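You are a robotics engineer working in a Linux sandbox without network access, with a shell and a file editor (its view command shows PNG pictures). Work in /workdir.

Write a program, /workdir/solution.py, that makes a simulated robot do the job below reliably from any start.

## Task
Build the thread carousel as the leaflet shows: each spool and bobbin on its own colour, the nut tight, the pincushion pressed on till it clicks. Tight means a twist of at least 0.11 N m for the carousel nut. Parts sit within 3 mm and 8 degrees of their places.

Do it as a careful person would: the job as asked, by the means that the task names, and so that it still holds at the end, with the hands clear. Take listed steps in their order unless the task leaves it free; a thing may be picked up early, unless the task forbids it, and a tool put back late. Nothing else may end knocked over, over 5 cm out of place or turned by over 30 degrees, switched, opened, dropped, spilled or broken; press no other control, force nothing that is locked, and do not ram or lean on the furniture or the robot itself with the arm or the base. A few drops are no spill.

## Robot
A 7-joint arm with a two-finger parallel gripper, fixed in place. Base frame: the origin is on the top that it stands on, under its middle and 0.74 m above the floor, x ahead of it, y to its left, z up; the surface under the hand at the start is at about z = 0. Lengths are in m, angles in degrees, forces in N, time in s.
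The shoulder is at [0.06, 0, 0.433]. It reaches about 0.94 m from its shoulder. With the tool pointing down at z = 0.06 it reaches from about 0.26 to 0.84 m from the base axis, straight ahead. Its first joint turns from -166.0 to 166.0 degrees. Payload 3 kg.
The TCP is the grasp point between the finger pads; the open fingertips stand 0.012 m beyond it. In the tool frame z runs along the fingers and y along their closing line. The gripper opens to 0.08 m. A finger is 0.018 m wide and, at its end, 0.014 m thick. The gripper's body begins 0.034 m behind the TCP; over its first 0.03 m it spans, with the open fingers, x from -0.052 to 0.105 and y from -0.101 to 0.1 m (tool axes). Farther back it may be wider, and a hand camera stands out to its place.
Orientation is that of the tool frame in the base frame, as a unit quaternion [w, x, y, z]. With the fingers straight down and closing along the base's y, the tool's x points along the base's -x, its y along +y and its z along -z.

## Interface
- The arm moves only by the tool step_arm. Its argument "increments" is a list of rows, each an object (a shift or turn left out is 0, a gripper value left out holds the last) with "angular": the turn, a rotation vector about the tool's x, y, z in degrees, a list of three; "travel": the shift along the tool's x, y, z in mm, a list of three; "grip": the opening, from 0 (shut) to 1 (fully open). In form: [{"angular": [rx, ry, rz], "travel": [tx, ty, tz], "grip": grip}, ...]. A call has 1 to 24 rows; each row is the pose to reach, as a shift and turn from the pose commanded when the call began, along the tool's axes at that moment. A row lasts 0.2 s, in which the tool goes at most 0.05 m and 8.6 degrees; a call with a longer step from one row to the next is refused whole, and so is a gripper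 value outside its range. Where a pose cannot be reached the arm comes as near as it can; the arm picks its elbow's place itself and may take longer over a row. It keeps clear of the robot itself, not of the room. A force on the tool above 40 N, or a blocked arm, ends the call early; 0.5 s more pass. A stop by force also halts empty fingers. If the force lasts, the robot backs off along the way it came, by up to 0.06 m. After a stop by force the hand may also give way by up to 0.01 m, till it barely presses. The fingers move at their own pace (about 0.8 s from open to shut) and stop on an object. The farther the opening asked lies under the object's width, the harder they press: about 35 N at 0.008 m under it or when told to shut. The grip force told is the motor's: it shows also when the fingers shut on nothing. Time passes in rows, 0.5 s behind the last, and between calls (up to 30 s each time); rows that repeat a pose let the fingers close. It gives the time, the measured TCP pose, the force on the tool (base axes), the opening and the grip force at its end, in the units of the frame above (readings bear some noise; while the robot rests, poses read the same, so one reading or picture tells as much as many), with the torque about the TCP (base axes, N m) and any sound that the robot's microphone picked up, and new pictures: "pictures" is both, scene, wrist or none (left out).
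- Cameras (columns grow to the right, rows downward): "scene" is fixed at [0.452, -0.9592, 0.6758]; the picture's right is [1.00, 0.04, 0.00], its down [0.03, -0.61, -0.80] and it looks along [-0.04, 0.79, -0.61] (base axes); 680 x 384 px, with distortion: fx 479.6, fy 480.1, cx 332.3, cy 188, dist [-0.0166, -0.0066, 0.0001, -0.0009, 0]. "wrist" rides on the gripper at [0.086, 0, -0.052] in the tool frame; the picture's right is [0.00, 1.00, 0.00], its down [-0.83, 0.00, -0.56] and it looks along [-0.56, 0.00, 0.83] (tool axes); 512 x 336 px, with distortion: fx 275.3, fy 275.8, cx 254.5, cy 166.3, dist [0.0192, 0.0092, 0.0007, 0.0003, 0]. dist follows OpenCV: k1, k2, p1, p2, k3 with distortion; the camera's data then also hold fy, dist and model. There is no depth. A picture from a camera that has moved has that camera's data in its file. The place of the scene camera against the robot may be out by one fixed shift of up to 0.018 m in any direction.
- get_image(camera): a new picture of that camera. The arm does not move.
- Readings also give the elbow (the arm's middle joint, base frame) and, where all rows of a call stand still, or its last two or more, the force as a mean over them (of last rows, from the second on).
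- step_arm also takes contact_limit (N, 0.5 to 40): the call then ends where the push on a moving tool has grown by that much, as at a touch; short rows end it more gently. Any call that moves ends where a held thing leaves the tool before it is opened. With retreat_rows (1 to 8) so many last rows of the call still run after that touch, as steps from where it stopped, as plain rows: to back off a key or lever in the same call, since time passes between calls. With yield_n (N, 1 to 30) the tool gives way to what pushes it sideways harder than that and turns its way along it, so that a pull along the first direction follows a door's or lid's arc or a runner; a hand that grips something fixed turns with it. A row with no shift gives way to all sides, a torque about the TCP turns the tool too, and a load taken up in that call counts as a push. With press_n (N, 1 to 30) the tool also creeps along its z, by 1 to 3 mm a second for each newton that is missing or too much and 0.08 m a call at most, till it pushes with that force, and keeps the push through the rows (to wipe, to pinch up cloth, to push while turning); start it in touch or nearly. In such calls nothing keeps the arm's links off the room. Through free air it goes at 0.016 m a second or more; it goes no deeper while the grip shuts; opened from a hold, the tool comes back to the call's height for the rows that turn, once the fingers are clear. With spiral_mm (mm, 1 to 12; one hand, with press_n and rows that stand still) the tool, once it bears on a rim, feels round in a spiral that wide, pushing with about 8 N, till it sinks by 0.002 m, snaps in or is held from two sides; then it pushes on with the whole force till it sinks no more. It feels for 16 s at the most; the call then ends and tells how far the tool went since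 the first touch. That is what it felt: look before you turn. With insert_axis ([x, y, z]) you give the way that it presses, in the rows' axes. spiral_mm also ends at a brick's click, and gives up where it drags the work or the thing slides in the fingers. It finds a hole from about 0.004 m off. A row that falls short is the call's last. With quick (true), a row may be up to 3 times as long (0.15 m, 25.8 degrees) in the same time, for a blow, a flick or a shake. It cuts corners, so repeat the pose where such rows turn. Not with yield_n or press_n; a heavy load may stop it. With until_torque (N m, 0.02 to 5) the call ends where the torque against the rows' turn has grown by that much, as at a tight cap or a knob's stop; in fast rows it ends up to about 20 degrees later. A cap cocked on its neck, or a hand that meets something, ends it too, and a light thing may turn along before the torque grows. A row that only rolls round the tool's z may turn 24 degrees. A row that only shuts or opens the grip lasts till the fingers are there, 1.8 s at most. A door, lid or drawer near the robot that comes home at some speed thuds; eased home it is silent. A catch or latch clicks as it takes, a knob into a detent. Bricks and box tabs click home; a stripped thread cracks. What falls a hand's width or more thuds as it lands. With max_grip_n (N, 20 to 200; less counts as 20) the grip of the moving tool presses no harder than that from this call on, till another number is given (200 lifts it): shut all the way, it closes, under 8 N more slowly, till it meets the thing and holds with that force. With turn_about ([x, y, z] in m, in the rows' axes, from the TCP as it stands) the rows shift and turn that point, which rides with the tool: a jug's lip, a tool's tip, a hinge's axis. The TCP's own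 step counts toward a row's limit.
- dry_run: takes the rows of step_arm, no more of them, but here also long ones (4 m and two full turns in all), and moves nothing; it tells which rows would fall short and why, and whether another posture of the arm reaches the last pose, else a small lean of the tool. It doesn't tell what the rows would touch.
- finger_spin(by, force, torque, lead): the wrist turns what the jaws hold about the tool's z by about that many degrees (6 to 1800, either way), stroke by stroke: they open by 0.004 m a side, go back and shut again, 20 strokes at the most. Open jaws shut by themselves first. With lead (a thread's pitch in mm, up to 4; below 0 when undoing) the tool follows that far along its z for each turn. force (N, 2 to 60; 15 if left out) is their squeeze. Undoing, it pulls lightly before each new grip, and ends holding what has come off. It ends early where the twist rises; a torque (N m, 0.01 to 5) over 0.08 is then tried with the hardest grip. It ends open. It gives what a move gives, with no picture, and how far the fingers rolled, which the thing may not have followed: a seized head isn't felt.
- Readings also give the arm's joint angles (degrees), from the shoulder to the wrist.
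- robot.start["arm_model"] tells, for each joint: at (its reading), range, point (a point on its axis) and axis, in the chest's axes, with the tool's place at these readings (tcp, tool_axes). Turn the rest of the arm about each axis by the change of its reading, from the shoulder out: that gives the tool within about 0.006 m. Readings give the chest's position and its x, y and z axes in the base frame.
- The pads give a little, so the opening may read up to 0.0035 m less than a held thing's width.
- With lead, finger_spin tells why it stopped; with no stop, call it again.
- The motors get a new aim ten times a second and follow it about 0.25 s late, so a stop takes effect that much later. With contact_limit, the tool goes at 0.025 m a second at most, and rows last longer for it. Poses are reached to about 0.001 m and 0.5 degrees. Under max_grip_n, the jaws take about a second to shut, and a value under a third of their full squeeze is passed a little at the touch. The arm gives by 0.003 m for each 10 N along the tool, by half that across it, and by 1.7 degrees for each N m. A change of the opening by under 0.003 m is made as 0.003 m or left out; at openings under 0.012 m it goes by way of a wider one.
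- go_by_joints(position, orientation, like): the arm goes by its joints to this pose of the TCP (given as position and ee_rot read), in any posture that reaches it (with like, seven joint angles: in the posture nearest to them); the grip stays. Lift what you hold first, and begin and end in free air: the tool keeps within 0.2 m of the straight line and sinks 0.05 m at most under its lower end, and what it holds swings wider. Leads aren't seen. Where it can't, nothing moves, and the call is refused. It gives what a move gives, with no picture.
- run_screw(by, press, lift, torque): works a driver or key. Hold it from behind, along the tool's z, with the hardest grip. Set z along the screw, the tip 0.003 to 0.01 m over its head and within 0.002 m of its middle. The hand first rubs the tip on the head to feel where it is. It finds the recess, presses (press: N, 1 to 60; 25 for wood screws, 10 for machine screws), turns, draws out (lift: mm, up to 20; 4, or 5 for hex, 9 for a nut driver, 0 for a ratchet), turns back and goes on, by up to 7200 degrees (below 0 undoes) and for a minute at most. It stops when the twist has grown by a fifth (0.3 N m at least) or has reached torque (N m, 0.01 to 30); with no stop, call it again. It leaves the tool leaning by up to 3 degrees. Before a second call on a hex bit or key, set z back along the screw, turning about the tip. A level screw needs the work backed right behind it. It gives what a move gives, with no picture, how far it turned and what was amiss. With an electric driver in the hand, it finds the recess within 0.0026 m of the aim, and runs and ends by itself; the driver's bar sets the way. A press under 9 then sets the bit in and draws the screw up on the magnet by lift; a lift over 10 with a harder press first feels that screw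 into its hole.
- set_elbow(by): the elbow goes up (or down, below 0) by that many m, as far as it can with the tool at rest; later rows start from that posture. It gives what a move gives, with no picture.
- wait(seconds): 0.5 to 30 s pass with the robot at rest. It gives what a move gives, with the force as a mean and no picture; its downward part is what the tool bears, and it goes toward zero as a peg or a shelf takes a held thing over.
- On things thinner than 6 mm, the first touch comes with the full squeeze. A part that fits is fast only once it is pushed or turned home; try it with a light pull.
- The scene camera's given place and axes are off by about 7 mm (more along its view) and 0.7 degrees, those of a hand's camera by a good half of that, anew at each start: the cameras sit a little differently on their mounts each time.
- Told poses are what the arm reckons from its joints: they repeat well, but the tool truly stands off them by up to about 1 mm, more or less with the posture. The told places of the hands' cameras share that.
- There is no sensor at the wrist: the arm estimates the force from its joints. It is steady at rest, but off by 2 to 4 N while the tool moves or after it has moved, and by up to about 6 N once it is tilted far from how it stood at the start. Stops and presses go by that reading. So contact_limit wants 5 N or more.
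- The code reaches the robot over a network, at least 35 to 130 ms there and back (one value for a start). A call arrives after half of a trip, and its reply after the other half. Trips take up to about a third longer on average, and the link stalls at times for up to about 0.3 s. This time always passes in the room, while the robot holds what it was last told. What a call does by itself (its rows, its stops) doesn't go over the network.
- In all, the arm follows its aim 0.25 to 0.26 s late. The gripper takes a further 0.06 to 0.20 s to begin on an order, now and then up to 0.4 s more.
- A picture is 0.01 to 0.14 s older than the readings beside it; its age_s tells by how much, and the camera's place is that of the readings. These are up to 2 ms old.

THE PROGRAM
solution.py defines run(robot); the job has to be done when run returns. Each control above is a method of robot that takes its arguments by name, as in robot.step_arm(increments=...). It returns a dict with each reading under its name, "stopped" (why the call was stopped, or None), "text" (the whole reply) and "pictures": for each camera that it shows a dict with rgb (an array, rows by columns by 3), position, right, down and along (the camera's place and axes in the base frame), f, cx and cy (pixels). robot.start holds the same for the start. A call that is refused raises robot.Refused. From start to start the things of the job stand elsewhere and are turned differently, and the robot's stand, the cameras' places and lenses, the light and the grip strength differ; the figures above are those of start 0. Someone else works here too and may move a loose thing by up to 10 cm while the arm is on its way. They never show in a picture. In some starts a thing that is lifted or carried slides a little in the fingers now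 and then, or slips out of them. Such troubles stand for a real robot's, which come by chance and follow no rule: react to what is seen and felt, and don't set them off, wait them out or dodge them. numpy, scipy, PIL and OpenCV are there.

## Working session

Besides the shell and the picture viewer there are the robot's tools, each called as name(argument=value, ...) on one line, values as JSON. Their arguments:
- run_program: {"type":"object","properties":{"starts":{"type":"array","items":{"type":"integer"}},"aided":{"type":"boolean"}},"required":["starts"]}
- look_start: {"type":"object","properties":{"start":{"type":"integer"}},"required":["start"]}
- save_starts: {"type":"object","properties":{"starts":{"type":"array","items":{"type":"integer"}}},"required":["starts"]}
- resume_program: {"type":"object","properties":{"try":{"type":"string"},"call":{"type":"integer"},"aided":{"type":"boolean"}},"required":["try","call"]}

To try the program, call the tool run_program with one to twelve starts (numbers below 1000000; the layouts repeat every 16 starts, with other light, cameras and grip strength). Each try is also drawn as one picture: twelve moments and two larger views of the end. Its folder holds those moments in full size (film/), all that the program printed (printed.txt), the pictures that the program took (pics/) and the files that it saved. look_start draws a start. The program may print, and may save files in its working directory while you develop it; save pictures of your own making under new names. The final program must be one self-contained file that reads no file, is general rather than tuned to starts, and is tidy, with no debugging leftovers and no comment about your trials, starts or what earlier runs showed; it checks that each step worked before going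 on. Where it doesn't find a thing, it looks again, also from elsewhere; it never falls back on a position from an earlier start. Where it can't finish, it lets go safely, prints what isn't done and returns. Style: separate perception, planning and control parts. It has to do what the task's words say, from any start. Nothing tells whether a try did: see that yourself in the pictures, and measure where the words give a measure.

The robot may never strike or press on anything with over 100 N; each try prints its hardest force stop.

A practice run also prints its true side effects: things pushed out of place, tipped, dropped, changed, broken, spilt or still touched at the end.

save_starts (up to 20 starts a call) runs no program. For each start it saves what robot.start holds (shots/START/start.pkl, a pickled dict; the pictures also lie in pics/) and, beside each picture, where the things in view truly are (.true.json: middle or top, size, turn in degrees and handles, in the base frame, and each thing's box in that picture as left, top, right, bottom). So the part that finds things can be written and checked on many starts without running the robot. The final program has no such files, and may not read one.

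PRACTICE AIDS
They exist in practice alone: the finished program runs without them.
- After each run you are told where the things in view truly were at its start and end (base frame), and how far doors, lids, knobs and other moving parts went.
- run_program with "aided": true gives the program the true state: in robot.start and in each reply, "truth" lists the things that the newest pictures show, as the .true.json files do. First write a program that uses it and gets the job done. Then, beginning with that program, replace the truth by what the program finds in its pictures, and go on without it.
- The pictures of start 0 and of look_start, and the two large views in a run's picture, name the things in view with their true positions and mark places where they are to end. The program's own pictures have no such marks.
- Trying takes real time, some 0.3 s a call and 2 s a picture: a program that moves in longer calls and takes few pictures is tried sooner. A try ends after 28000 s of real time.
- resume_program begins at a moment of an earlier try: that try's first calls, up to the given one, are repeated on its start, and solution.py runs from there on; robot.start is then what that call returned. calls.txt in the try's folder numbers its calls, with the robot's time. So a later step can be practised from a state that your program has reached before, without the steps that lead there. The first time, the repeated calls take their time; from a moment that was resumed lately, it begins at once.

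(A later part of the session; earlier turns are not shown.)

```bash
cd /workdir && cat src/50_grasp.py src/60_ctrl.py
```

```text
# =============================================================================
# Planning: grasps, seats and places to set things down
# =============================================================================

@dataclass
class Grip:
    """How a kind of part is held, in mm and degrees."""
    width: float        # between the pads
    inset: float        # from the pads' edges to the point of the axis that they pinch
    heights: tuple      # of that point above the underside, the best first
    pitches: tuple      # of the hand when the part is upright
    rights_itself: float  # the tilt from which it falls back onto its underside


GENTLE_PITCHES = (0, -10, 10, -20, 20, -28, 28, 36, 45)
ALL_PITCHES = GENTLE_PITCHES + (-36, -45, -55, 55, 63, 70, 80, 90)
GRIPS = {
    "foot": Grip(9.8, 9, (127,), (0, -10, 10, -20, 20, 30, 40), 3),
    "ring": Grip(29.8, 3, (5, 6.2), ALL_PITCHES, 45),
    "large tier": Grip(25, 7, (51, 55), GENTLE_PITCHES, 6),
    "small tier": Grip(25, 7, (28, 31), GENTLE_PITCHES, 10),
    "spool": Grip(28, 7, (22, 30, 36), ALL_PITCHES, 12),
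    "bobbin": Grip(20.6, 4, (7, 9), ALL_PITCHES, 38),
    "dish": Grip(56, 4, (7, 9), ALL_PITCHES, 40),
    "nut": Grip(30, 6, (13, 16), ALL_PITCHES + (105, 120), 20),
    "pincushion": Grip(50, 9, (24.5,), ALL_PITCHES, 15),
}


def grip_of(name):
    return GRIPS.get(name) or GRIPS[name.split()[-1]]


@dataclass
class Hold:
    """A part between the fingers, with its pose in the tool frame."""
    name: str
    pose: Pose
    width: float
    cost: float = 0.0

    @property
    def shape(self):
        return SHAPES[self.name]

    @property
    def by_ends(self):
        return abs(self.pose.axis[1]) > 0.7

    @property
    def pitch(self):
        return float(np.degrees(np.arctan2(self.pose.axis[0], -self.pose.axis[2])))


def holds(name):
    grip, shape = grip_of(name), SHAPES[name]
    found = []
    for pitch in grip.pitches:
        R = tool_axes(0, pitch).T
        pinch = np.array([(grip.inset - 9) * np.clip(pitch / 25, -1, 1), 0, 12 - grip.inset]) * MM
        for rank, height in enumerate(grip.heights):
            pose = Pose(pinch + (shape.height / 2 - height * MM) * R[:, 2], R)
            found.append(Hold(name, pose, grip.width * MM, 0.3 * rank + abs(pitch) / 45))
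    if shape.reversible or name == "nut":
        found.append(Hold(name, Pose(np.array([0, 0, 6 * MM]), turn([1, 0, 0], 90)), shape.height, 3.0))
    return sorted(found, key=lambda hold: hold.cost)


@dataclass
class Station:
    """A short straight errand: the tool goes from entry to pose, opens or shuts, and comes back."""
    pose: Pose
    entry: Pose
    posture: np.ndarray
    opening: float
    cost: float


def turns_about(pose, step):
    """The pose turned about its axis in steps, the first with its y level."""
    y = unit(np.cross(pose.axis, UP)) if abs(pose.axis[2]) < 0.9999 else pose.R[:, 1]
    y = unit(y - (y @ pose.axis) * pose.axis)
    R = np.column_stack([np.cross(y, pose.axis), y, pose.axis])
    return [Pose(pose.p, R @ turn(UP, angle)) for angle in np.arange(0, 360, step)]


class Planner:
    """Chooses how to take a part and how to put it on its seat or on a free spot."""

    ROOMY = 0.008
    HOVER = 0.012
    BLOCKS = np.vstack([corners(box) for box in HAND] + [CAMERA.world(corners(CAMERA_CASE))])
    SIGHT = np.outer(np.linspace(0.4, 1, 7), CAMERA.p)

    def __init__(self, kinematics):
        self.kinematics = kinematics
        self.refused = []

    def stations(self, world, name, errands, openings, count=1):
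        """Rates errands (pose, way back, cost) by the arm's ease and the room round the hand."""
        errands = [e for e in errands if e[0].world(self.BLOCKS)[:, 2].min() > 0.002 and not any(
            norm(e[0].p - t.p) < 0.01 and norm(e[0].R - t.R) < 0.35 for t in self.refused)]
        if not errands:
            return []
        entries = [pose.moved(back) for pose, back, _ in errands]
        postures, costs = self.kinematics.solve(entries + [pose for pose, _, _ in errands])
        costs = costs.reshape(2, -1).max(0) + [cost for _, _, cost in errands]
        floor, things, found = world.floor(), world.things(name), []
        sights = np.vstack([pose.world(self.SIGHT) for pose, _, _ in errands])
        costs += 1.5 * (things.point_gaps(sights).reshape(len(errands), -1).min(1) < 0.006)
        for rank, opening in enumerate(openings):
            cells = hand_cells(opening)
            live = np.nonzero(costs < 12)[0]
            room = np.full(len(errands), self.ROOMY)
            for solids, share in ((floor, 0), (things, 0), (things, 1), (things, 0.35), (things, 0.7)):
                if len(live):
                    poses = [errands[k][0].moved(share * errands[k][1]) for k in live]
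                    gaps = solids.gap(cells, poses, 0.001 if solids is floor else self.ROOMY)
                    room[live] = room[live] if solids is floor else np.minimum(room[live], gaps)
                    live = live[gaps > 0]
            found += [Station(errands[k][0], entries[k], postures[k], opening,
                              costs[k] + 0.6 * rank + 2 * (1 - room[k] / self.ROOMY) ** 2) for k in live]
            if found and min(station.cost for station in found) < costs.min() + 0.6 * (rank + 1):
                break
        solids, good = world.obstacles(name), []
        for station in sorted(found, key=lambda station: station.cost)[:8 + count]:
            path = self.kinematics.follow(station.posture, line(station.entry, station.pose, 0.03))
            if path is not None and solids.link_gap(self.kinematics.links(path)).min() > 0:
                good.append(station)
                if len(good) == count:
                    break
        return good

    def picks(self, world, hold, count=1):
        """The best ways of taking the part with this hold."""
        pose, shape = world.parts[hold.name], hold.shape
        faces = [pose] + [pose @ Pose(np.zeros(3), turn([1, 0, 0], 180))] * shape.reversible
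        tools = [turned @ hold.pose.inverse() for face in faces for turned in turns_about(face, 10)]
        errands = []
        for tool in (tool for tool in tools if tool.axis[2] < -0.2):
            across = tool.R[:, 1]
            rise = unit(UP - across[2] * across)
            lift = 0.025 + max(0.012, (pose.world(shape.points) - tool.p).dot(rise).max() + 0.006)
            errands.append((tool, lift * rise, 4 * across[2] ** 2))
            if 25 < angle_between(rise, -tool.axis) < 60:
                errands.append((tool, -0.06 * tool.axis, 1 + 4 * across[2] ** 2))
        widest = hold.width if shape.radius > 0.03 or hold.by_ends else 2 * shape.radius
        openings = [min(widest + 2 * side, FULL_OPENING) for side in (0.0065, 0.0035)]
        return self.stations(world, hold.name, errands, openings, count)

    def seatings(self, world, hold, count=1):
        """The best ways of bringing the held part down its post or peg, as far as the hand can go."""
        if hold.by_ends:
            return []
        seat, rise = world.seat(hold.name)
        opening = max(hold.width, min(2 * hold.shape.radius, hold.width + 0.002)) + 0.007
        tools = [turned @ hold.pose.inverse() for turned in turns_about(seat, 10)]
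        drops = np.arange(0, max(rise - 0.005, 0.001), 0.002)
        carrier = Solids()
        carrier.add_part(SHAPES[CARRIERS[hold.name]], world.parts[CARRIERS[hold.name]], 0.5 * MM)
        least = 0.0
        if CARRIERS[hold.name] == "foot":
            gaps = carrier.gap(hand_cells(opening), [tools[0].moved(d * seat.axis) for d in drops], 0.002)
            if gaps[-1] < 0.001:
                return []
            least = drops[np.nonzero(np.append(0, gaps) < 0.001)[0][-1]]
        for drop in (least, least + 0.003, least + 0.006):
            if drop > drops[-1] + 1e-6:
                break
            errands = [(tool.moved(drop * seat.axis), (rise + self.HOVER - drop) * seat.axis,
                        200 * (drop - least)) for tool in tools]
            found = self.stations(world, hold.name, errands, [opening], count)
            if found:
                return found
        return []

    def transfer(self, world, name):
        """The cheapest (cost, hold, pick) that brings the part straight to its seat, or None."""
        best = None
        for hold in holds(name):
            if best and hold.cost >= best[0] - 0.3:
                break
            if name in ("nut", "pincushion") and abs(hold.pitch) > (11 if name == "nut" else 30):
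                continue
            for pick in self.picks(world, hold):
                for seating in self.seatings(world, hold):
                    cost = hold.cost + pick.cost + seating.cost
                    if not best or cost < best[0]:
                        best = (cost, hold, pick)
        return best

    def landings(self, hold):
        """The hand's pitches for setting the part down, as (cost, pitch, height of the TCP)."""
        grip = grip_of(hold.name)
        hand = np.vstack([corners(box) for box in finger_boxes(hold.width + 0.008)])
        found = []
        for pitch in [hold.pitch, *range(-28, 76, 4)]:
            up = tool_axes(0, pitch)[2]
            touch = -(hold.pose.world(hold.shape.points) @ up).min()
            height = max(touch, 1.2 * MM - (hand @ up).min(), 3.5 * MM - (self.BLOCKS @ up).min())
            tilt = angle_between(hold.pose.axis, up)
            tilt = min(tilt, 180 - tilt) if hold.shape.reversible else tilt
            if tilt <= grip.rights_itself:
                cost = 1.5 * tilt / grip.rights_itself
            elif hold.name == "nut" and tilt < 60:
                cost = 3 + tilt / 30
            elif abs(tilt - 90) < 12 and hold.shape.radius < 0.02:
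                cost = 6 + abs(tilt - 90) / 12 + abs(pitch) / 30
            else:
                continue
            if height - touch < 0.006:
                found.append((cost + 300 * (height - touch) + max(pitch - 45, 0) / 60, pitch, height))
        return sorted(found)

    def spots(self, world, name):
        """Free level places on the mat, clear of the carousel to be, the best first."""
        shape = SHAPES[name]
        edge = shape.radius + (0.004 if shape.radius > 0.03 else 0.015)
        x, y = np.meshgrid(*(np.arange(MAT[k] + edge, MAT[k + 1] - edge, 0.01) for k in (0, 2)))
        points = world.mat.world(np.column_stack([x.ravel(), y.ravel(), np.full(x.size, MAT[5])]))
        things = world.things(name)
        room = np.min([things.point_gaps(points + z * UP) for z in (0.005, 0.03)], axis=0) - shape.radius
        costs = (np.maximum(0.05 - room, 0) / 0.025) ** 2 + ((np.hypot(*points.T[:2]) - 0.54) / 0.15) ** 2
        if name == "foot":
            costs = (costs / 3 + np.linalg.norm(points - world.parts[name].p, axis=1) / 0.1
                     + (np.maximum(y.ravel() - 0.0, 0) / 0.03) ** 2)
        else:
            apart = np.linalg.norm((points - world.parts["foot"].p)[:, :2], axis=1)
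            costs += (np.maximum(0.19 - apart, 0) / 0.03) ** 2 + (np.maximum(y.ravel() - 0.05, 0) / 0.06) ** 2
        chosen = []
        for k in np.argsort(costs):
            if room[k] > 0.006 and all(norm(points[k] - other) > 0.035 for other, _ in chosen):
                chosen.append((points[k], costs[k]))
                if len(chosen) == 10:
                    break
        return chosen

    def set_downs(self, world, hold):
        """Ways of setting the held part down where it can be taken again, the best first."""
        found = []
        for spot, spot_cost in self.spots(world, hold.name):
            if found and spot_cost > min(station.cost for station in found):
                break
            errands = []
            for cost, pitch, height in self.landings(hold)[:3]:
                for R in (tool_axes(yaw, pitch) for yaw in range(0, 360, 15)):
                    tool = Pose(spot + height * UP - R @ hold.pose.p * [1, 1, 0], R)
                    errands.append((tool, (0.025 + min(hold.shape.height, 0.03)) * UP, cost + spot_cost))
            for station in self.stations(world, hold.name, errands, [hold.width + 0.01]):
                later = world.ahead(hold.name)
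                later.parts[hold.name] = Pose(spot + hold.shape.height / 2 * UP)
                station.cost += 0 if self.can_take(later, hold.name) else 8
                found.append(station)
        return sorted(found, key=lambda station: station.cost)

    def removal(self, world, name):
        """The cheapest (cost, hold, pick) that lets the part be set down elsewhere, or None."""
        rated = [(hold.cost / 2 + landings[0][0], k, hold) for k, hold in enumerate(holds(name))
                 for landings in [self.landings(hold)] if landings]
        best = None
        for least, _, hold in sorted(rated):
            if best and least >= best[0] - 0.3:
                break
            for pick in self.picks(world, hold):
                if not best or least + pick.cost < best[0]:
                    best = (least + pick.cost, hold, pick)
        return best

    def can_take(self, world, name, limit=3.5):
        return any(pick.cost + hold.cost / 2 < limit for hold in holds(name)
                   for pick in self.picks(world, hold))

    def blocker(self, world, name):
        """A loose neighbour that has to make way before the part can be taken, or None."""
        near = sorted((norm(world.parts[n].p - world.parts[name].p) - SHAPES[n].radius, n)
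                      for n in world.loose() if n != name)
        names = [n for distance, n in near if distance < 0.13]
        for count in range(1, len(names) + 1):
            if self.removal(world.without(*names[:count]), name):
                return names[count - 1]
        return None

# =============================================================================
# Control
# =============================================================================

class Trouble(Exception):
    """A step did not go as planned; the caller may look again and retry."""


class Arm:
    """Moves the tool, keeping track of the pose that the robot was last told."""

    SHORT = "out of reach, approached as far as the arm can"

    def __init__(self, robot):
        self.robot = robot
        self.reading = robot.start
        self.told = self.pose
        self.heard = []

    @property
    def pose(self):
        w, x, y, z = self.reading["ee_rot"]
        return Pose(np.array(self.reading["position"]), Rotation.from_quat([x, y, z, w]).as_matrix())

    @property
    def posture(self):
        return np.radians(self.reading["joint angles"])

    @property
    def opening(self):
        return self.reading["opening"]

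    def note(self, reading, told=None):
        """Takes in a reply; after a stop the robot aims at about where it stands."""
        self.reading = reading
        arrived = told is not None and not reading["stopped"] and self.SHORT not in reading
        self.told = told if arrived else self.pose
        if reading.get("heard"):
            self.heard.append(reading["heard"])
        return arrived

    def rows(self, poses):
        steps = [self.told.inverse() @ pose for pose in poses]
        return [{"travel": (step.p / MM).tolist(),
                 "angular": np.degrees(rotation_vector(step.R)).tolist()} for step in steps]

    def can_follow(self, poses):
        return not self.robot.dry_run(increments=self.rows(poses)).get("would fall short")

    def follow(self, poses, opening=None, pictures="none", **options):
        """Runs one row for each pose. Returns whether the last one was reached without a stop."""
        for first in range(0, len(poses), 20):
            part = poses[first:first + 20]
            rows = self.rows(part)
            if opening is not None:
                rows[0]["grip"] = float(np.clip(opening / FULL_OPENING, 0, 1))
            shown = pictures if first + 20 >= len(poses) else "none"
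            if not self.note(self.robot.step_arm(increments=rows, pictures=shown, **options), part[-1]):
                return False
        return True

    def move(self, pose, step=0.02, **options):
        """Goes straight to the pose, at most step in a row, and eases into it."""
        path = line(self.told, pose, step)
        before = path[-2] if len(path) > 1 else self.told
        return self.follow(path[:-1] + [before.toward(pose, 0.75), pose, pose], **options)

    def rest(self, rows=1, **options):
        return self.follow([self.told] * rows, **options)

    def set_opening(self, opening, **options):
        self.rest(2, opening=opening, **options)

    def go_by_joints(self, pose, posture):
        x, y, z, w = Rotation.from_matrix(pose.R).as_quat().tolist()
        try:
            reading = self.robot.go_by_joints(position=pose.p.tolist(), orientation=[w, x, y, z],
                                              like=np.degrees(posture).tolist())
        except self.robot.Refused as refusal:
            raise Trouble(f"the arm cannot go there: {refusal}") from None
        if not self.note(reading, pose):
            raise Trouble(f"the arm stopped on its way: {reading['stopped']}")
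```

```bash
cd /workdir && cat src/70_cell.py src/75_survey.py src/80_handle.py src/90_job.py
```

```text
# =============================================================================
# Looking and getting about
# =============================================================================

class Workcell:
    """Ties the arm, the cameras and the planner to one picture of the world."""

    def __init__(self, robot):
        self.robot = robot
        self.arm = Arm(robot)
        self.kinematics = Kinematics(robot.start)
        self.world = World()
        self.router = Router(self.kinematics, self.world)
        self.wrist, self.scene = Camera(), Camera()
        self.held = None
        self.unknown_height = 0.19

    def obstacles(self, *without):
        """Till the parts are found, a slab of air over the board counts as taken."""
        solids = self.world.obstacles(*without)
        if self.unknown_height:
            solids.add_box(self.world.mat, np.array([-0.45, 0.45, -0.25, 0.2, 0, self.unknown_height]), 0)
        return solids

    def cells(self):
        return hand_cells(self.arm.opening, self.held and (self.held.shape, self.held.pose))

    def travel(self, pose, posture):
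        """Goes by the joints through free air, and in straight lines out of and into tight places."""
        cells, solids, here = self.cells(), self.obstacles(), self.arm.told
        out, first = self.router.way_out(here, self.arm.posture, cells, solids)
        over, last = self.router.way_out(pose, posture, cells, solids)
        route = self.router.route(first, last, cells, solids)
        if route is None:
            raise Trouble("no free way for the arm")
        if out is not here:
            self.arm.move(out)
        stops = []
        for start, goal in zip([first] + route, route):
            stops += self.router.hops(start, goal)
        for stop in stops[:-1]:
            self.arm.go_by_joints(self.router.tool_poses(stop)[0], stop)
        self.arm.go_by_joints(over, last)
        if over is not pose and not self.arm.move(pose, 0.012):
            raise Trouble("the arm stopped short of its goal")

    def last_view(self):
        return View(self.arm.reading["pictures"]["wrist"], self.wrist, self.arm.pose, self.arm.opening)

    def look(self):
        self.arm.rest(pictures="wrist")
        return self.last_view()

    def viewpoints(self, target, distance, yaw, pitch, unlike):
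        """Free poses of the hand that show the target, with their postures, the best first."""
        aim = CAMERA.world(distance * unit([0, -0.08, 1]))
        yaws, pitches = np.array([(y, p) for y in range(0, 360, 15) for p in (-30, -15, 0, 15, 30, 45)]).T
        poses = [Pose(target - R @ aim, R) for R in map(tool_axes, yaws, pitches)]
        postures, costs = self.kinematics.solve(poses)
        sides = unit([(pose @ CAMERA).p - target for pose in poses])
        costs += ((pitches - pitch) / 30) ** 2 + 0.075 * np.abs(postures - self.arm.posture).sum(1)
        if yaw is not None:
            costs += (wrap(yaws - yaw) / 40) ** 2
        for view in unlike:
            apart = np.degrees(np.arccos(np.clip(sides @ unit(view.pose.p - target), -1, 1)))
            costs += 4 * np.maximum(1 - apart / 35, 0)
        solids, cells, screens = self.obstacles(), self.cells(), self.world.obstacles()
        for k in np.argsort(costs)[:min(40, (costs < 9).sum())]:
            sight = target + np.outer(np.linspace(0.07, distance, 15), sides[k])
            if (self.router.gaps(postures[k:k + 1], cells, solids)[0] > 0.012
                    and screens.point_gaps(sight).min() > 0):
                yield poses[k], postures[k]

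    def look_at(self, target, distance, yaw=None, pitch=15.0, unlike=()):
        """Takes a picture of the target from a free place, from another side than the views unlike."""
        for farther in (0.0, 0.05, 0.11, 0.2):
            for pose, posture in self.viewpoints(np.asarray(target), distance + farther, yaw, pitch, unlike):
                try:
                    self.travel(pose, posture)
                except Trouble:
                    continue
                return self.look()
        raise Trouble("no place to look from")

    def find_board(self):
        """The mat and the leaflet: roughly from the fixed camera, then closely from the hand's."""
        wide = View(self.robot.start["pictures"]["scene"], self.scene)
        self.scene.white = self.wrist.white = brightest_colour(wide)
        mat = locate_mat([wide], Pose(np.array([0.4, 0, 0])), 0.6, np.arange(-90, 90, 3), 0.01)
        if mat is None:
            raise Trouble("the mat is not in sight")
        if mat.local(wide.pose.p)[1] > 0:
            mat = mat @ Pose(np.zeros(3), turn(UP, 180))
        self.world.mat = mat
        self.world.leaflet = locate_leaflet([wide], mat)
        toward_leaflet = heading(mat.R[:, 1])
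        views = [self.look_at(mat.world([x, 0.02, 0]), 0.48, toward_leaflet, 15) for x in (-0.15, 0.15)]
        self.wrist.white = np.mean([brightest_colour(view) for view in views], axis=0)
        self.place_board(views, 0.1)
        return views

    def place_board(self, views, span):
        mat = locate_mat(views, self.world.mat, span, np.arange(-4, 4.1, 1), 0.005)
        mat = mat and locate_mat(views, mat, 0.01, np.arange(-0.9, 1, 0.3), 0.002)
        if mat is None:
            raise Trouble("the hand's camera does not see the mat")
        self.world.mat = mat
        self.world.leaflet = locate_leaflet(views, mat)

    def calibrate(self, tier, views):
        """Finds how the camera sits on the hand by seeing the large tier from several sides."""
        shape = SHAPES["large tier"]
        outward = heading(tier.p)
        for yaw, pitch in ((-80, 0), (-70, 30), (0, -15), (0, 30), (70, 30), (80, 0)):
            views = views + [self.look_at(tier.p - 0.02 * UP, 0.27, outward + yaw, pitch)]
            tier = fit(shape, tier, views, spreads=(8, 6, 5, 4, 3, 2), calibrate=True)
        self.world.parts["large tier"] = fit(shape, tier, views, calibrate=True)
        return views

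    def sweep(self):
        """Two pictures of each third of the board."""
        views = []
        for x in (0.25, 0.0, -0.25):
            target = self.world.mat.world([x, 0, 0])
            views.append(self.look_at(target, 0.33, heading(self.world.mat.R[:, 1]), 15))
            views.append(self.look_at(target, 0.33, None, 15, unlike=views[-1:]))
        return views


class Surveyor:
    """Keeps the world's parts in step with what the hand's camera sees."""

    BOARD = (0.47, 0.27)
    # Parts that are easy to tell come first, so that they can be masked in the search for the rest.
    SEARCH_ORDER = ["large tier", "foot", "small tier", "pincushion", "dish", *SPOOLS, "nut", "red bobbin",
                    "green bobbin", "blue bobbin", "yellow bobbin", "first ring", "second ring"]

    def __init__(self, cell):
        self.cell, self.world = cell, cell.world

    def take_stock(self):
        views = self.cell.find_board()
        for name in self.SEARCH_ORDER[:2]:
            if not self.search(name, views, self.world.mat, self.BOARD):
                views += self.cell.sweep()
                if not self.search(name, views, self.world.mat, self.BOARD):
                    raise Trouble(f"the {name} is not in sight")
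        self.cell.unknown_height = 0.08
        views = self.cell.calibrate(self.world.parts["large tier"], views) + self.cell.sweep()
        self.cell.place_board(views, 0.02)
        missing = [name for name in self.SEARCH_ORDER if not self.search(name, views, self.world.mat, self.BOARD)]
        for name in missing:
            self.find_again(name)
        self.cell.unknown_height = 0.0

    def search(self, name, views, middle, half_sizes):
        sighting = Finder(self.world, name, views).search(middle, half_sizes)
        if sighting and sighting.sure:
            self.world.put(name, sighting.pose)
            return True
        return False

    def views_of(self, point, distance, count=2):
        views = []
        for _ in range(count):
            views.append(self.cell.look_at(point, distance, unlike=views))
        return views

    def find_again(self, name):
        """Looks round the place where the part was last, then over the whole board."""
        views = []
        if name in self.world.parts:
            last = Pose(self.world.parts[name].p * [1, 1, 0])
            views = self.views_of(last.p, 0.34)
            if self.search(name, views, last, (0.16, 0.16)):
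                return
        views += self.cell.sweep()
        if not self.search(name, views, self.world.mat, self.BOARD):
            raise Trouble(f"the {name} is not in sight")

    def inspect(self, name):
        """Measures a loose part and its neighbours from near by. Returns the views."""
        for _ in range(3):
            pose = self.world.parts[name]
            views = self.views_of(pose.p, 0.17 + SHAPES[name].radius)
            finder = Finder(self.world, name, views)
            sighting = finder.improve(finder.refine(pose))
            if sighting.sure:
                self.world.put(name, sighting.pose)
                self.watch(views, name)
                return views
            if not self.search(name, views, Pose(pose.p * [1, 1, 0]), (0.12, 0.12)):
                self.find_again(name)
        raise Trouble(f"the {name} cannot be made out")

    def watch(self, views, target):
        """Follows the other loose parts that these views show."""
        for name in self.world.loose():
            pose = self.world.parts[name]
            if name == target or norm(pose.p - self.world.parts[target].p) > 0.2 + SHAPES[name].radius:
                continue
            finder = Finder(self.world, name, views)
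            sighting = finder.judge(pose)
            if sighting.seen > 1.0 and not sighting.sure:
                sighting = finder.refine(pose)
                if sighting.sure:
                    self.world.put(name, sighting.pose)
                elif sighting.paint < 0 and not self.search(name, views, Pose(pose.p * [1, 1, 0]), (0.12, 0.12)):
                    self.find_again(name)

    def confirm(self, name, view, earlier):
        """The part's pose if this last view before the grasp still shows it, else None."""
        pose = self.world.parts[name]
        now = Finder(self.world, name, [view])
        sighting = now.judge(now.fitted(pose, (1.5, 1.5, 1.5, 3, 3, 10), rough=1.5 * MM))
        if sighting.seen > 0.4 and (sighting.paint < 0 or norm(sighting.pose.p - pose.p) > 3 * MM):
            return None
        return Finder(self.world, name, earlier + [view]).refine(pose).pose

    def in_hand(self, hold, view, resting=False):
        """The hold as this view shows it. Closing fingers push a part sideways; in the air it slides down."""
        tool = view.tool
        finder = Finder(self.world, hold.name, [view], aloft=True)
        pose, across = tool @ hold.pose, tool.R[:, 1]
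        sideways = unit(np.cross(across, UP))
        frame = np.column_stack([sideways, across, np.cross(sideways, across)])
        slack = (2, 0.3, 0.05, 0.3, 3, 0.3) if resting else (0.05, 0.3, 2, 0.3, 1, 0.3)
        best = finder.judge(finder.fitted(pose, slack, frame, 1.5 * MM))
        if best.edges < 0.55:
            starts = [pose.moved(frame @ [x, 0, -z] * MM) for x in (-4, 0, 4) for z in (-3, 0, 3, 6, 9)]
            starts += [Pose(pose.p, turn(across, angle) @ pose.R) for angle in (-24, -12, 12, 24)]
            slid = best_of([finder.judge(finder.fitted(start, (2, 0.3, 2, 2, 15, 5), frame)) for start in starts])
            best = slid if slid.edges > best.edges + 0.1 else best
        self.last = best
        return Hold(hold.name, tool.inverse() @ best.pose, hold.width)

    def follow_carrier(self, name, views, held=None):
        """Brings the foot or a tier on it up to date. Returns whether it is where it was thought."""
        world = self.world.without()
        if held:
            world.parts[held.name] = views[0].tool @ held.pose
        finder, pose = Finder(world, name, views, aloft=True), world.parts[name]
        slack = (2, 2, 0.15, 0.05, 0.05, 20) if name == "foot" else (1.5, 1.5, 0.3, 0.5, 0.5, 20)
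        best = finder.judge(finder.fitted(pose, slack, rough=2 * MM))
        if name != "foot" and not best.sure:
            turned = [pose @ Pose(np.zeros(3), turn(UP, angle)) for angle in range(0, 360, 6)]
            best = best_of([finder.judge(finder.fitted(start, slack)) for start in sorted(
                turned, key=lambda start: -finder.judge(start).paint)[:3]])
        self.last = best
        if best.sure:
            self.world.put(name, best.pose)
        return best.sure or best.seen < 0.4

# =============================================================================
# Handling the parts
# =============================================================================

class Handler:
    """Takes parts, threads them onto the post or a peg, and sets them down."""

    SQUEEZE = 25
    TOUCH = 6
    PROBES = ((0, 0), (0, 0), (0.9, 0), (-0.9, 0), (0, 0.9), (0, -0.9), (1.8, 0), (-1.8, 0))

    def __init__(self, cell, surveyor, planner):
        self.cell, self.arm, self.world = cell, cell.arm, cell.world
        self.surveyor, self.planner = surveyor, planner

    def go_to(self, station):
        """Travels to the station's entry and makes sure that the arm can do the errand from there."""
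        try:
            self.cell.travel(station.entry, station.posture)
            if not self.arm.can_follow(line(station.entry, station.pose, 0.02)):
                raise Trouble("the arm cannot reach all the way")
        except Trouble:
            self.planner.refused.append(station.pose)
            raise

    def back_off(self, pose, **options):
        self.arm.move(pose, 0.012, **options)

    def pick(self, hold, station, views):
        name = hold.name
        self.arm.set_opening(station.opening)
        self.go_to(station)
        planned = self.world.parts[name]
        seen = self.surveyor.confirm(name, self.cell.look(), views)
        if seen is None:
            raise Trouble(f"the {name} has moved")
        self.world.put(name, seen)
        shift = seen.p - planned.p
        goal, entry = station.pose.moved(shift), station.entry.moved(shift)
        if not self.arm.follow([entry] + line(entry, goal, 0.003) + [goal], contact_limit=self.TOUCH):
            self.back_off(entry)
            raise Trouble(f"the hand met something on its way to the {name}")
        self.arm.set_opening(0.0, max_grip_n=self.SQUEEZE, pictures="wrist")
        if abs(self.arm.opening - hold.width) > 0.005:
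            self.arm.set_opening(station.opening)
            self.back_off(entry)
            raise Trouble(f"the fingers did not close on the {name}")
        view = self.cell.last_view()
        pose = view.tool.inverse() @ seen
        if hold.shape.reversible and pose.axis @ hold.pose.axis < 0:
            pose = pose @ Pose(np.zeros(3), turn([1, 0, 0], 180))
        self.cell.held = self.surveyor.in_hand(Hold(name, Pose(pose.p * [1, 0, 1], pose.R), hold.width), view, True)
        del self.world.parts[name]
        self.back_off(entry)
        self.check_grip(seen)

    def check_grip(self, last_seen=None):
        hold = self.cell.held
        if self.arm.opening < hold.width - 0.003:
            self.arm.rest(4)
        if self.arm.opening < min(hold.width, hold.shape.height) - 0.004:
            self.cell.held = None
            self.world.parts[hold.name] = last_seen or self.arm.pose @ hold.pose
            raise Trouble(f"the {hold.name} slipped out of the fingers")

    def feel_hold(self):
        """Measures the held part anew, and notices if it has been lost. Returns the view."""
        view = self.cell.look()
        self.check_grip()
        self.cell.held = self.surveyor.in_hand(self.cell.held, view)
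        return view

    def aim(self):
        """Lines the held part up just over its post or peg. Returns the tool's pose with it home."""
        name = self.cell.held.name
        for look in range(5):
            view = self.feel_hold()
            if not self.surveyor.follow_carrier(CARRIERS[name], [view], self.cell.held):
                raise Trouble(f"the {CARRIERS[name]} has moved")
            seat, rise = self.world.seat(name)
            part, told = view.tool @ self.cell.held.pose, self.arm.told
            R = swing(part.axis, seat.axis) if angle_between(part.axis, seat.axis) > 2 else np.eye(3)
            lower_end = part.p - self.cell.held.shape.height / 2 * (part.axis - seat.axis @ R)
            home = Pose(seat.p + R @ (told.p - lower_end), R @ told.R)
            hover = home.moved((rise + 0.003) * seat.axis)
            self.miss = told.inverse().R @ (hover.p - told.p)
            if look and norm(hover.p - told.p) < 0.9 * MM:
                break
            self.arm.move(hover, 0.004)
        return home

    def thread(self, station):
        """Lowers the held part onto its post or peg as far as the hand can go with it."""
        name = self.cell.held.name
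        self.go_to(station)
        for offset in self.PROBES:
            home = self.aim()
            seat, rise = self.world.seat(name)
            sideways = unit(np.cross(home.R[:, 1], seat.axis))
            probe = (offset[0] * sideways + offset[1] * home.R[:, 1]) * MM
            left = max(((station.pose @ self.cell.held.pose).p - seat.p) @ seat.axis, 0.0)
            hover, end = home.moved((rise + 0.003) * seat.axis), home.moved(left * seat.axis)
            inside = home.moved(max(rise - 0.004, left) * seat.axis + probe)
            path = [hover.moved(probe)] * 2 + line(hover.moved(probe), inside, 0.001) + line(inside, end, 0.003)
            if self.arm.follow(path + [end], contact_limit=self.TOUCH):
                return
            if (self.arm.pose.p - home.p) @ seat.axis < max(left + 0.002, rise - 0.005):
                return
            self.back_off(hover.moved(0.004 * seat.axis))
        raise Trouble(f"the {name} does not go on")

    def let_go(self, opening, retreat):
        hold = self.cell.held
        self.arm.set_opening(opening)
        self.world.parts[hold.name] = self.arm.pose @ hold.pose
        self.cell.held = None
        self.back_off(retreat)

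    def install(self):
        hold = self.cell.held
        stations = self.planner.seatings(self.world, hold)
        if not stations:
            raise Trouble(f"the {hold.name} cannot be put on as it is held")
        self.thread(stations[0])
        self.let_go(stations[0].opening, self.arm.told.moved(stations[0].entry.p - stations[0].pose.p))
        self.world.parts[hold.name].p = self.world.seat(hold.name)[0].p

    def set_down(self):
        hold = self.cell.held
        for station in self.planner.set_downs(self.world, hold)[:4]:
            try:
                self.go_to(station)
            except Trouble:
                continue
            self.feel_hold()
            self.arm.follow(line(station.entry, station.pose, 0.003) + [station.pose], contact_limit=self.TOUCH)
            self.let_go(station.opening, station.entry)
            return
        raise Trouble(f"there is no place for the {hold.name}")

# =============================================================================
# The job
# =============================================================================

class Job:
    """Takes the leaflet's steps in their order and checks each before the next."""

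    ATTEMPTS = 4

    def __init__(self, robot):
        self.cell = Workcell(robot)
        self.world = self.cell.world
        self.planner = Planner(self.cell.kinematics)
        self.surveyor = Surveyor(self.cell)
        self.handler = Handler(self.cell, self.surveyor, self.planner)

    def run(self):
        self.surveyor.take_stock()
        self.surveyor.inspect("foot")
        self.world.built.append("foot")
        for name in ORDER[1:]:
            if name == "large tier":
                self.make_room()
            self.persist(self.build, name)

    def persist(self, step, name):
        """Repeats a step till it reports success, tidying up after each trouble."""
        for _ in range(self.ATTEMPTS):
            try:
                if self.cell.held:
                    self.handler.set_down()
                if step(name):
                    return
            except Trouble as trouble:
                print(f"{name}: {trouble}")
        raise Trouble(f"no attempt at the {name} succeeded")

    def make_room(self):
        """Moves away the parts that the tiers would shut in."""
        for name in ORDER[3:]:
            if not self.planner.can_take(self.world.ahead(name), name):
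                self.persist(self.move_aside, name)

    def move_aside(self, name, views=None):
        views = views or self.surveyor.inspect(name)
        plan = self.planner.removal(self.world, name)
        if plan is None:
            raise Trouble(f"there is no way to take the {name}")
        self.handler.pick(*plan[1:], views)
        self.handler.set_down()
        return True

    def build(self, name):
        views = self.surveyor.inspect(name)
        plan = self.planner.transfer(self.world, name)
        if plan is None or plan[0] > 6:
            self.move_aside(name, views)
            return False
        self.handler.pick(*plan[1:], views)
        self.handler.install()
        return self.is_seated(name)

    def is_seated(self, name):
        seat = self.world.seat(name)[0]
        views = self.surveyor.views_of(seat.p, 0.17 + SHAPES[name].radius)
        self.surveyor.follow_carrier(CARRIERS[name], views)
        seat = self.world.seat(name)[0]
        guess = Pose(seat.p, swing(self.world.parts[name].axis, seat.axis) @ self.world.parts[name].R)
        finder = Finder(self.world, name, views, aloft=True)
        sighting = finder.judge(finder.fitted(guess, (3, 3, 3, 3, 3, 20)))
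        self.last = sighting
        if sighting.sure and norm(sighting.pose.p - seat.p) < 2.5 * MM:
            self.world.parts[name] = Pose(seat.p, swing(sighting.pose.axis, seat.axis) @ sighting.pose.R)
            self.world.built.append(name)
            return True
        return False


def run(robot):
    Job(robot).run()
```

```bash
cd /workdir && cat dev/hook.py dev/plan.py dev/sv.py dev/dv.py dev/why.py dev/cs.py; cat solution.py
```

```text
"""dev only: tracing wrappers"""
import core,time,functools,pickle,numpy as np
from core import *
from sv import named
T0=time.time(); J=[None]
def log(*a):
    with open('log.txt','a') as f: print('%4.0f'%(time.time()-T0),*a,file=f)
core.print=lambda *a:log('!!',*a)
def f1(v): return np.array2string(np.asarray(v,float),precision=1,suppress_small=True,separator=' ')
def S(s): return 'p%.2f e%.2f s%.1f'%(s.paint,s.edges,s.seen)
class Rob:
    def __init__(s,r): s.r=r; s.start=r.start; s.Refused=r.Refused; s.n=0; s.truth=r.start.get('truth'); s.pics=0
    def __getattr__(s,k):
        f=getattr(s.r,k)
        def g(**a):
            s.n+=1; o=f(**a)
            if o.get('pictures'): s.pics+=1
            if o.get('truth'): s.truth=o['truth']
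            if o.get('stopped') or o.get('heard') or Arm.SHORT in o: log('   #%d'%s.n,k,'stopped:',(o.get('stopped') or '')[:70],'heard:',o.get('heard'),'F',o.get('ft_force'),'short' if Arm.SHORT in o else '')
            return o
        return g
def true_near(name,p):
    r=J[0].cell.robot; kind={'foot':'foot'}.get(name,name.split()[-1])
    c=[np.array(t['centre']) for t in (r.truth or []) if kind in t['name'] and (kind!='tier' or t['name']==name)]
    return f1(1e3*min([p-x for x in c],key=norm)) if c else '-'
def wrapm(cls,name,after=None,before=None):
    f=getattr(cls,name)
    @functools.wraps(f)
    def g(self,*a,**k):
        if before: before(self,*a,**k)
        r=f(self,*a,**k)
        if after: after(self,r,*a,**k)
        return r
    setattr(cls,name,g)
def N(): return '#%d'%J[0].cell.robot.n
def desc(st): return 'c%.1f(y%.0f p%.0f r%.0f o%.0f)'%(st.cost,heading(-st.pose.R[:,0]),np.degrees(np.arcsin(st.pose.R[2,0])),np.degrees(np.arcsin(st.pose.R[2,1])),st.opening*1e3)
def save(tag):
    j=J[0]; pickle.dump((j.world,j.cell.wrist,j.cell.scene,j.cell.held),open('state_%d.pkl'%j.cell.robot.n,'wb'))
wrapm(Job,'__init__',lambda s,r,*a:J.__setitem__(0,s))
wrapm(Job,'build',before=lambda s,n:(log('==',n,N()),save(n)))
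wrapm(Job,'move_aside',before=lambda s,n,*a:(log('== aside',n,N()),save(n)))
wrapm(Job,'is_seated',lambda s,r,n:log(' seated',r,S(s.last),'off',f1(1e3*(s.last.pose.p-s.world.seat(n)[0].p)),'err',true_near(n,s.last.pose.p),N()))
wrapm(Surveyor,'take_stock',lambda s,r:log('stock',N(),'mount',f1(s.cell.wrist.mount.p*1e3)))
wrapm(Surveyor,'find_again',lambda s,r,n:log(' found again',n,f1(1e3*s.world.parts[n].p)),lambda s,n:log(' find again',n,N()))
wrapm(Surveyor,'inspect',lambda s,r,n:log(' inspect',n,f1(1e3*s.world.parts[n].p),'tilt %.0f'%angle_between(s.world.parts[n].axis,UP),'err',true_near(n,s.world.parts[n].p)))
wrapm(Surveyor,'confirm',lambda s,r,n,*a:log(' confirm',r and f1(1e3*(r.p-s.world.parts[n].p)),r and true_near(n,r.p),N()))
wrapm(Surveyor,'in_hand',lambda s,r,h,v,*a:log(' in hand',f1(1e3*r.pose.p),'told',f1(1e3*s.cell.arm.told.local(v.tool.p)),'d',f1(1e3*(r.pose.p-h.pose.p)),'psi %.1f y %.1f'%(r.pitch,np.degrees(r.pose.axis[1])),S(s.last),'o%.1f'%(1e3*s.cell.arm.opening),'err',true_near(h.name,s.last.pose.p),N()))
wrapm(Surveyor,'follow_carrier',lambda s,r,n,*a:log(' carrier',r,S(s.last),'yaw %.1f'%heading(s.last.pose.R[:,0]),'err',true_near(n,s.last.pose.p)))
wrapm(Handler,'pick',before=lambda s,h,st,v:log(' pick psi %.0f'%h.pitch,desc(st)))
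wrapm(Handler,'thread',before=lambda s,st:(log(' thread',desc(st),N()),save('')))
wrapm(Handler,'let_go',before=lambda s,*a:log(' let go at',f1(1e3*(s.arm.pose@s.cell.held.pose).p),'F',s.arm.reading['ft_force'],N()))
def restore(job,path):
    w,cam,sc,held=pickle.load(open(path,'rb')); job.world.__dict__.update(w.__dict__); job.cell.wrist=cam; job.cell.scene=sc; job.cell.held=held; job.cell.unknown_height=0
def resumed(robot,try_,call,start):
    r=Rob(robot); r.n=call
    if 'arm_model' not in r.start:
        print('no arm model in resumed start'); r.start=dict(r.start); r.start['arm_model']=pickle.load(open(f'/workdir/shots/{start%16}/start.pkl','rb'))['arm_model']
    j=Job(r); restore(j,f'/workdir/runs/{try_}/state_{call}.pkl'); return j

import os,sys
def dump(c,v):
    os.makedirs('cases',exist_ok=True); r=c.robot; p=dict(c.arm.reading['pictures']['wrist']); p['rgb']=cv2.imencode('.png',p['rgb'])[1]
    fr=sys._getframe(); st=[]
    while fr: st.append(fr.f_code.co_name); fr=fr.f_back
    pickle.dump(dict(pic=p,opening=c.arm.opening,world=c.world,cam=c.wrist,held=c.held,pose=c.arm.pose,told=c.arm.told,truth=r.truth,stack=st,n=r.n),open('cases/%04d.pkl'%r.n,'wb'))
wrapm(Workcell,'last_view',dump)
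wrapm(Handler,'aim',lambda s,r:log(' aimed, last miss',f1(1e3*s.miss),N()))
from sv import *
from multiprocessing import Pool
def desc(st): 
    return 'c%.1f(y%.0f p%.0f)'%(st.cost,heading(-st.pose.R[:,0]),np.degrees(np.arcsin(st.pose.R[2,0])))
def one(s):
    st=pickle.load(open(f'/workdir/shots/{s%16}/start.pkl','rb')); K=Kinematics(st); W,S=pickle.load(open(f'/workdir/data/d{s}.pkl','rb')); W.built=[]
    P=Planner(K); out=[]; t=time.time()
    def stage(n):
        r=P.removal(W,n)
        if not r: out.append(f'{n} CANNOT BE TAKEN blocker {P.blocker(W,n)}'); return False
        d=P.set_downs(W,r[1])
        if not d: out.append(f'{n} NO SPOT'); return False
        q=d[0].pose@r[1].pose; tilt=angle_between(q.axis,UP); out.append('stage %s psi%.0f %s->%s tilt %.0f'%(n,r[1].pitch,desc(r[2]),desc(d[0]),tilt))
        W.parts[n]=Pose(np.array([*q.p[:2],.008+SHAPES[n].height/2])) if min(tilt,180-tilt)<60 else settled(W,SHAPES[n],q); return True
    f=W.parts['foot']
    if np.ptp(W.ground(f.p+circle((0,0),.055,0)))>0: stage('foot')
    W.built=['foot']
    for n in ORDER[1:]:
        if n=='large tier':
            for m in ORDER[3:]:
                if not P.can_take(W.ahead(m),m): out.append('early'); stage(m)
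        for k in range(4):
            r=P.transfer(W,n)
            if r and (r[0]<5 or k): break
            if not stage(n): break
        if not r: out.append(n+' FAILED')
        elif r[0]>2.5 or abs(r[1].pitch)>30: out.append('%s psi%.0f %s->%s'%(n,r[1].pitch,desc(r[2]),desc(P.seatings(W,r[1])[0])))
        W.parts[n]=W.seat(n)[0]; W.built.append(n)
    return '%d %.0fs '%(s,time.time()-t)+' | '.join(out)
if __name__=='__main__':
    with Pool(2) as p:
        for r in p.imap(one,[int(a) for a in sys.argv[1:]] or STARTS): print(r)
from dv import *
STARTS=[0,17,18,19,20,21,22,23,24,25,26,11,28,29,30,31]
def survey(s):
    V,W,T=pickle.load(open(f'/workdir/data/s{s}.pkl','rb'))
    for v in V: v.smooth=cv2.GaussianBlur(v.rgb.astype(np.float32)/255,(0,0),0.6)
    if W.mat.local([0,0,0])[1]>0:
        W.mat=W.mat@Pose(np.zeros(3),turn(UP,180)); W.leaflet=locate_leaflet(V,W.mat)
    return V,W,T
def sheet(ims,cols,out):
    h,w=ims[0].shape[:2]; ims=list(ims)+[np.zeros_like(ims[0])]*(-len(ims)%cols)
    cv2.imwrite('/workdir/v/'+out,np.vstack([np.hstack(ims[i:i+cols]) for i in range(0,len(ims),cols)]))
def named(T):
    o={}; it={'cotton spool':iter('green red purple yellow blue orange'.split()),'machine bobbin':iter('blue red green yellow'.split()),'bearing ring':iter(['first','second'])}
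    for t in T:
        n=t['name']
        if n in it: n=next(it[n])+' '+n.split()[1]
        n={'carousel foot':'foot','button dish':'dish','carousel nut':'nut','round pincushion':'pincushion'}.get(n,n)
        if n in SHAPES: o[n]=t
    return o
from core import *
import json,pickle,glob,time,os,sys
from mont import mont
def load(f,cam,opening=None):
    j=json.load(open(f[:-4]+'.json')); j['rgb']=cv2.imread(f)[...,::-1].copy(); v=View(j,cam,opening); v.name=f; return v
def draw(v,shape,pose,size=240,others=(),label=None,pad=8):
    uv=v.project(pose.world(shape.points)); c=(uv.max(0)+uv.min(0))/2; r=min((uv.max(0)-uv.min(0)).max()/2+pad,300); s=size/2/r
    M=np.array([[s,0,size/2-s*c[0]],[0,s,size/2-s*c[1]]])
    im=cv2.warpAffine(v.rgb[...,::-1],M,(size,size),flags=cv2.INTER_CUBIC)
    for p in (outline(shape,pose,v,others,1.5).pixels-c)*s+size/2: im[int(np.clip(round(p[1]),0,size-1)),int(np.clip(round(p[0]),0,size-1))]=(255,255,0)
    if label: cv2.putText(im,label,(2,11),0,.4,(255,0,255),1)
    return im
from sv import *
for a in sys.argv[1:]:
    s,n=a.split(':'); s=int(s)
    st=pickle.load(open(f'/workdir/shots/{s%16}/start.pkl','rb')); K=Kinematics(st); W,S=pickle.load(open(f'/workdir/data/d{s}.pkl','rb')); W.built=['foot']; P=Planner(K)
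    p=W.parts[n]; print(a,p.p.round(3),'r %.2f'%norm(p.p[:2]),'mat',W.mat.local(p.p).round(3),'axis',p.axis.round(2),'leaf',W.mat.local(W.leaflet.p).round(3),sorted([(round(norm((q.p-p.p)[:2]),3),k) for k,q in W.parts.items()])[1:3])
    got=[]; P.stations=lambda w,nm,e,o,c=1: got.append((e,o))
    tot=np.zeros(7,int); bestc=99
    for h in holds(n):
        P.picks(W,h); e,o=got[-1]; e=[x for x in e if x[0].world(P.BLOCKS)[:,2].min()>.002]
        if not e: continue
        c1=K.solve([x[0] for x in e])[1]; c2=K.solve([x[0].moved(x[1]) for x in e])[1]; cells=hand_cells(o[-1])
        g1=W.floor().gap(cells,[x[0] for x in e]); g2=W.things(n).gap(cells,[x[0] for x in e]); ik=np.maximum(c1,c2)
        tot+=[len(e),np.isfinite(c1).sum(),np.isfinite(ik).sum(),(g1>0).sum(),(g2>0).sum(),((g1>0)&(g2>0)).sum(),((g1>0)&(g2>0)&np.isfinite(ik)).sum()]
        bestc=min(bestc,np.where((g1>0)&(g2>0),ik,99).min())
    print('   n,ik,ik2,floor,things,both,all',tot,'best',round(bestc,1))
from sv import *
def case(f,cam=None):
    c=pickle.load(open(f,'rb')); p=dict(c['pic']); p['rgb']=cv2.imdecode(p['rgb'],1); c['view']=View(p,cam or c['cam'],c['pose'],c['opening']); c['age']=p.get('age_s'); return c
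def cases(run,cam=None): return [case(f,cam) for f in sorted(glob.glob(f'/workdir/runs/{run}/cases/*.pkl'))]
import sys; sys.path.insert(0,'/workdir/dev')
from hook import *
def run(robot):
    r=Rob(robot); r.n=527; a=Arm(r)
    def state(t):
        n=[x for x in r.truth if 'nut' in x['name'] or 'pinc' in x['name']]
        log(t,'z %.1f'%(1e3*a.pose.p[2]),'told %.1f'%(1e3*a.told.p[2]),'F',a.reading['ft_force'],'o',a.opening,[(x['centre'],x['tilt']) for x in n])
    for k in range(10):
        a.follow(line(a.told,a.told.moved(-.001*UP),.0005)+[a.told.moved(-.001*UP)]*2,pictures='scene'); state('push')
        if a.reading['ft_force'][2]>30: break
    a.move(a.told.moved(.008*UP),.002,pictures='scene'); state('up')
    a.follow(line(a.told,a.told.moved(.004*UP),.0005),contact_limit=5,pictures='scene'); state('pull')
    a.set_opening(.066); a.move(a.told.moved(.04*UP),pictures='both'); state('end')
```

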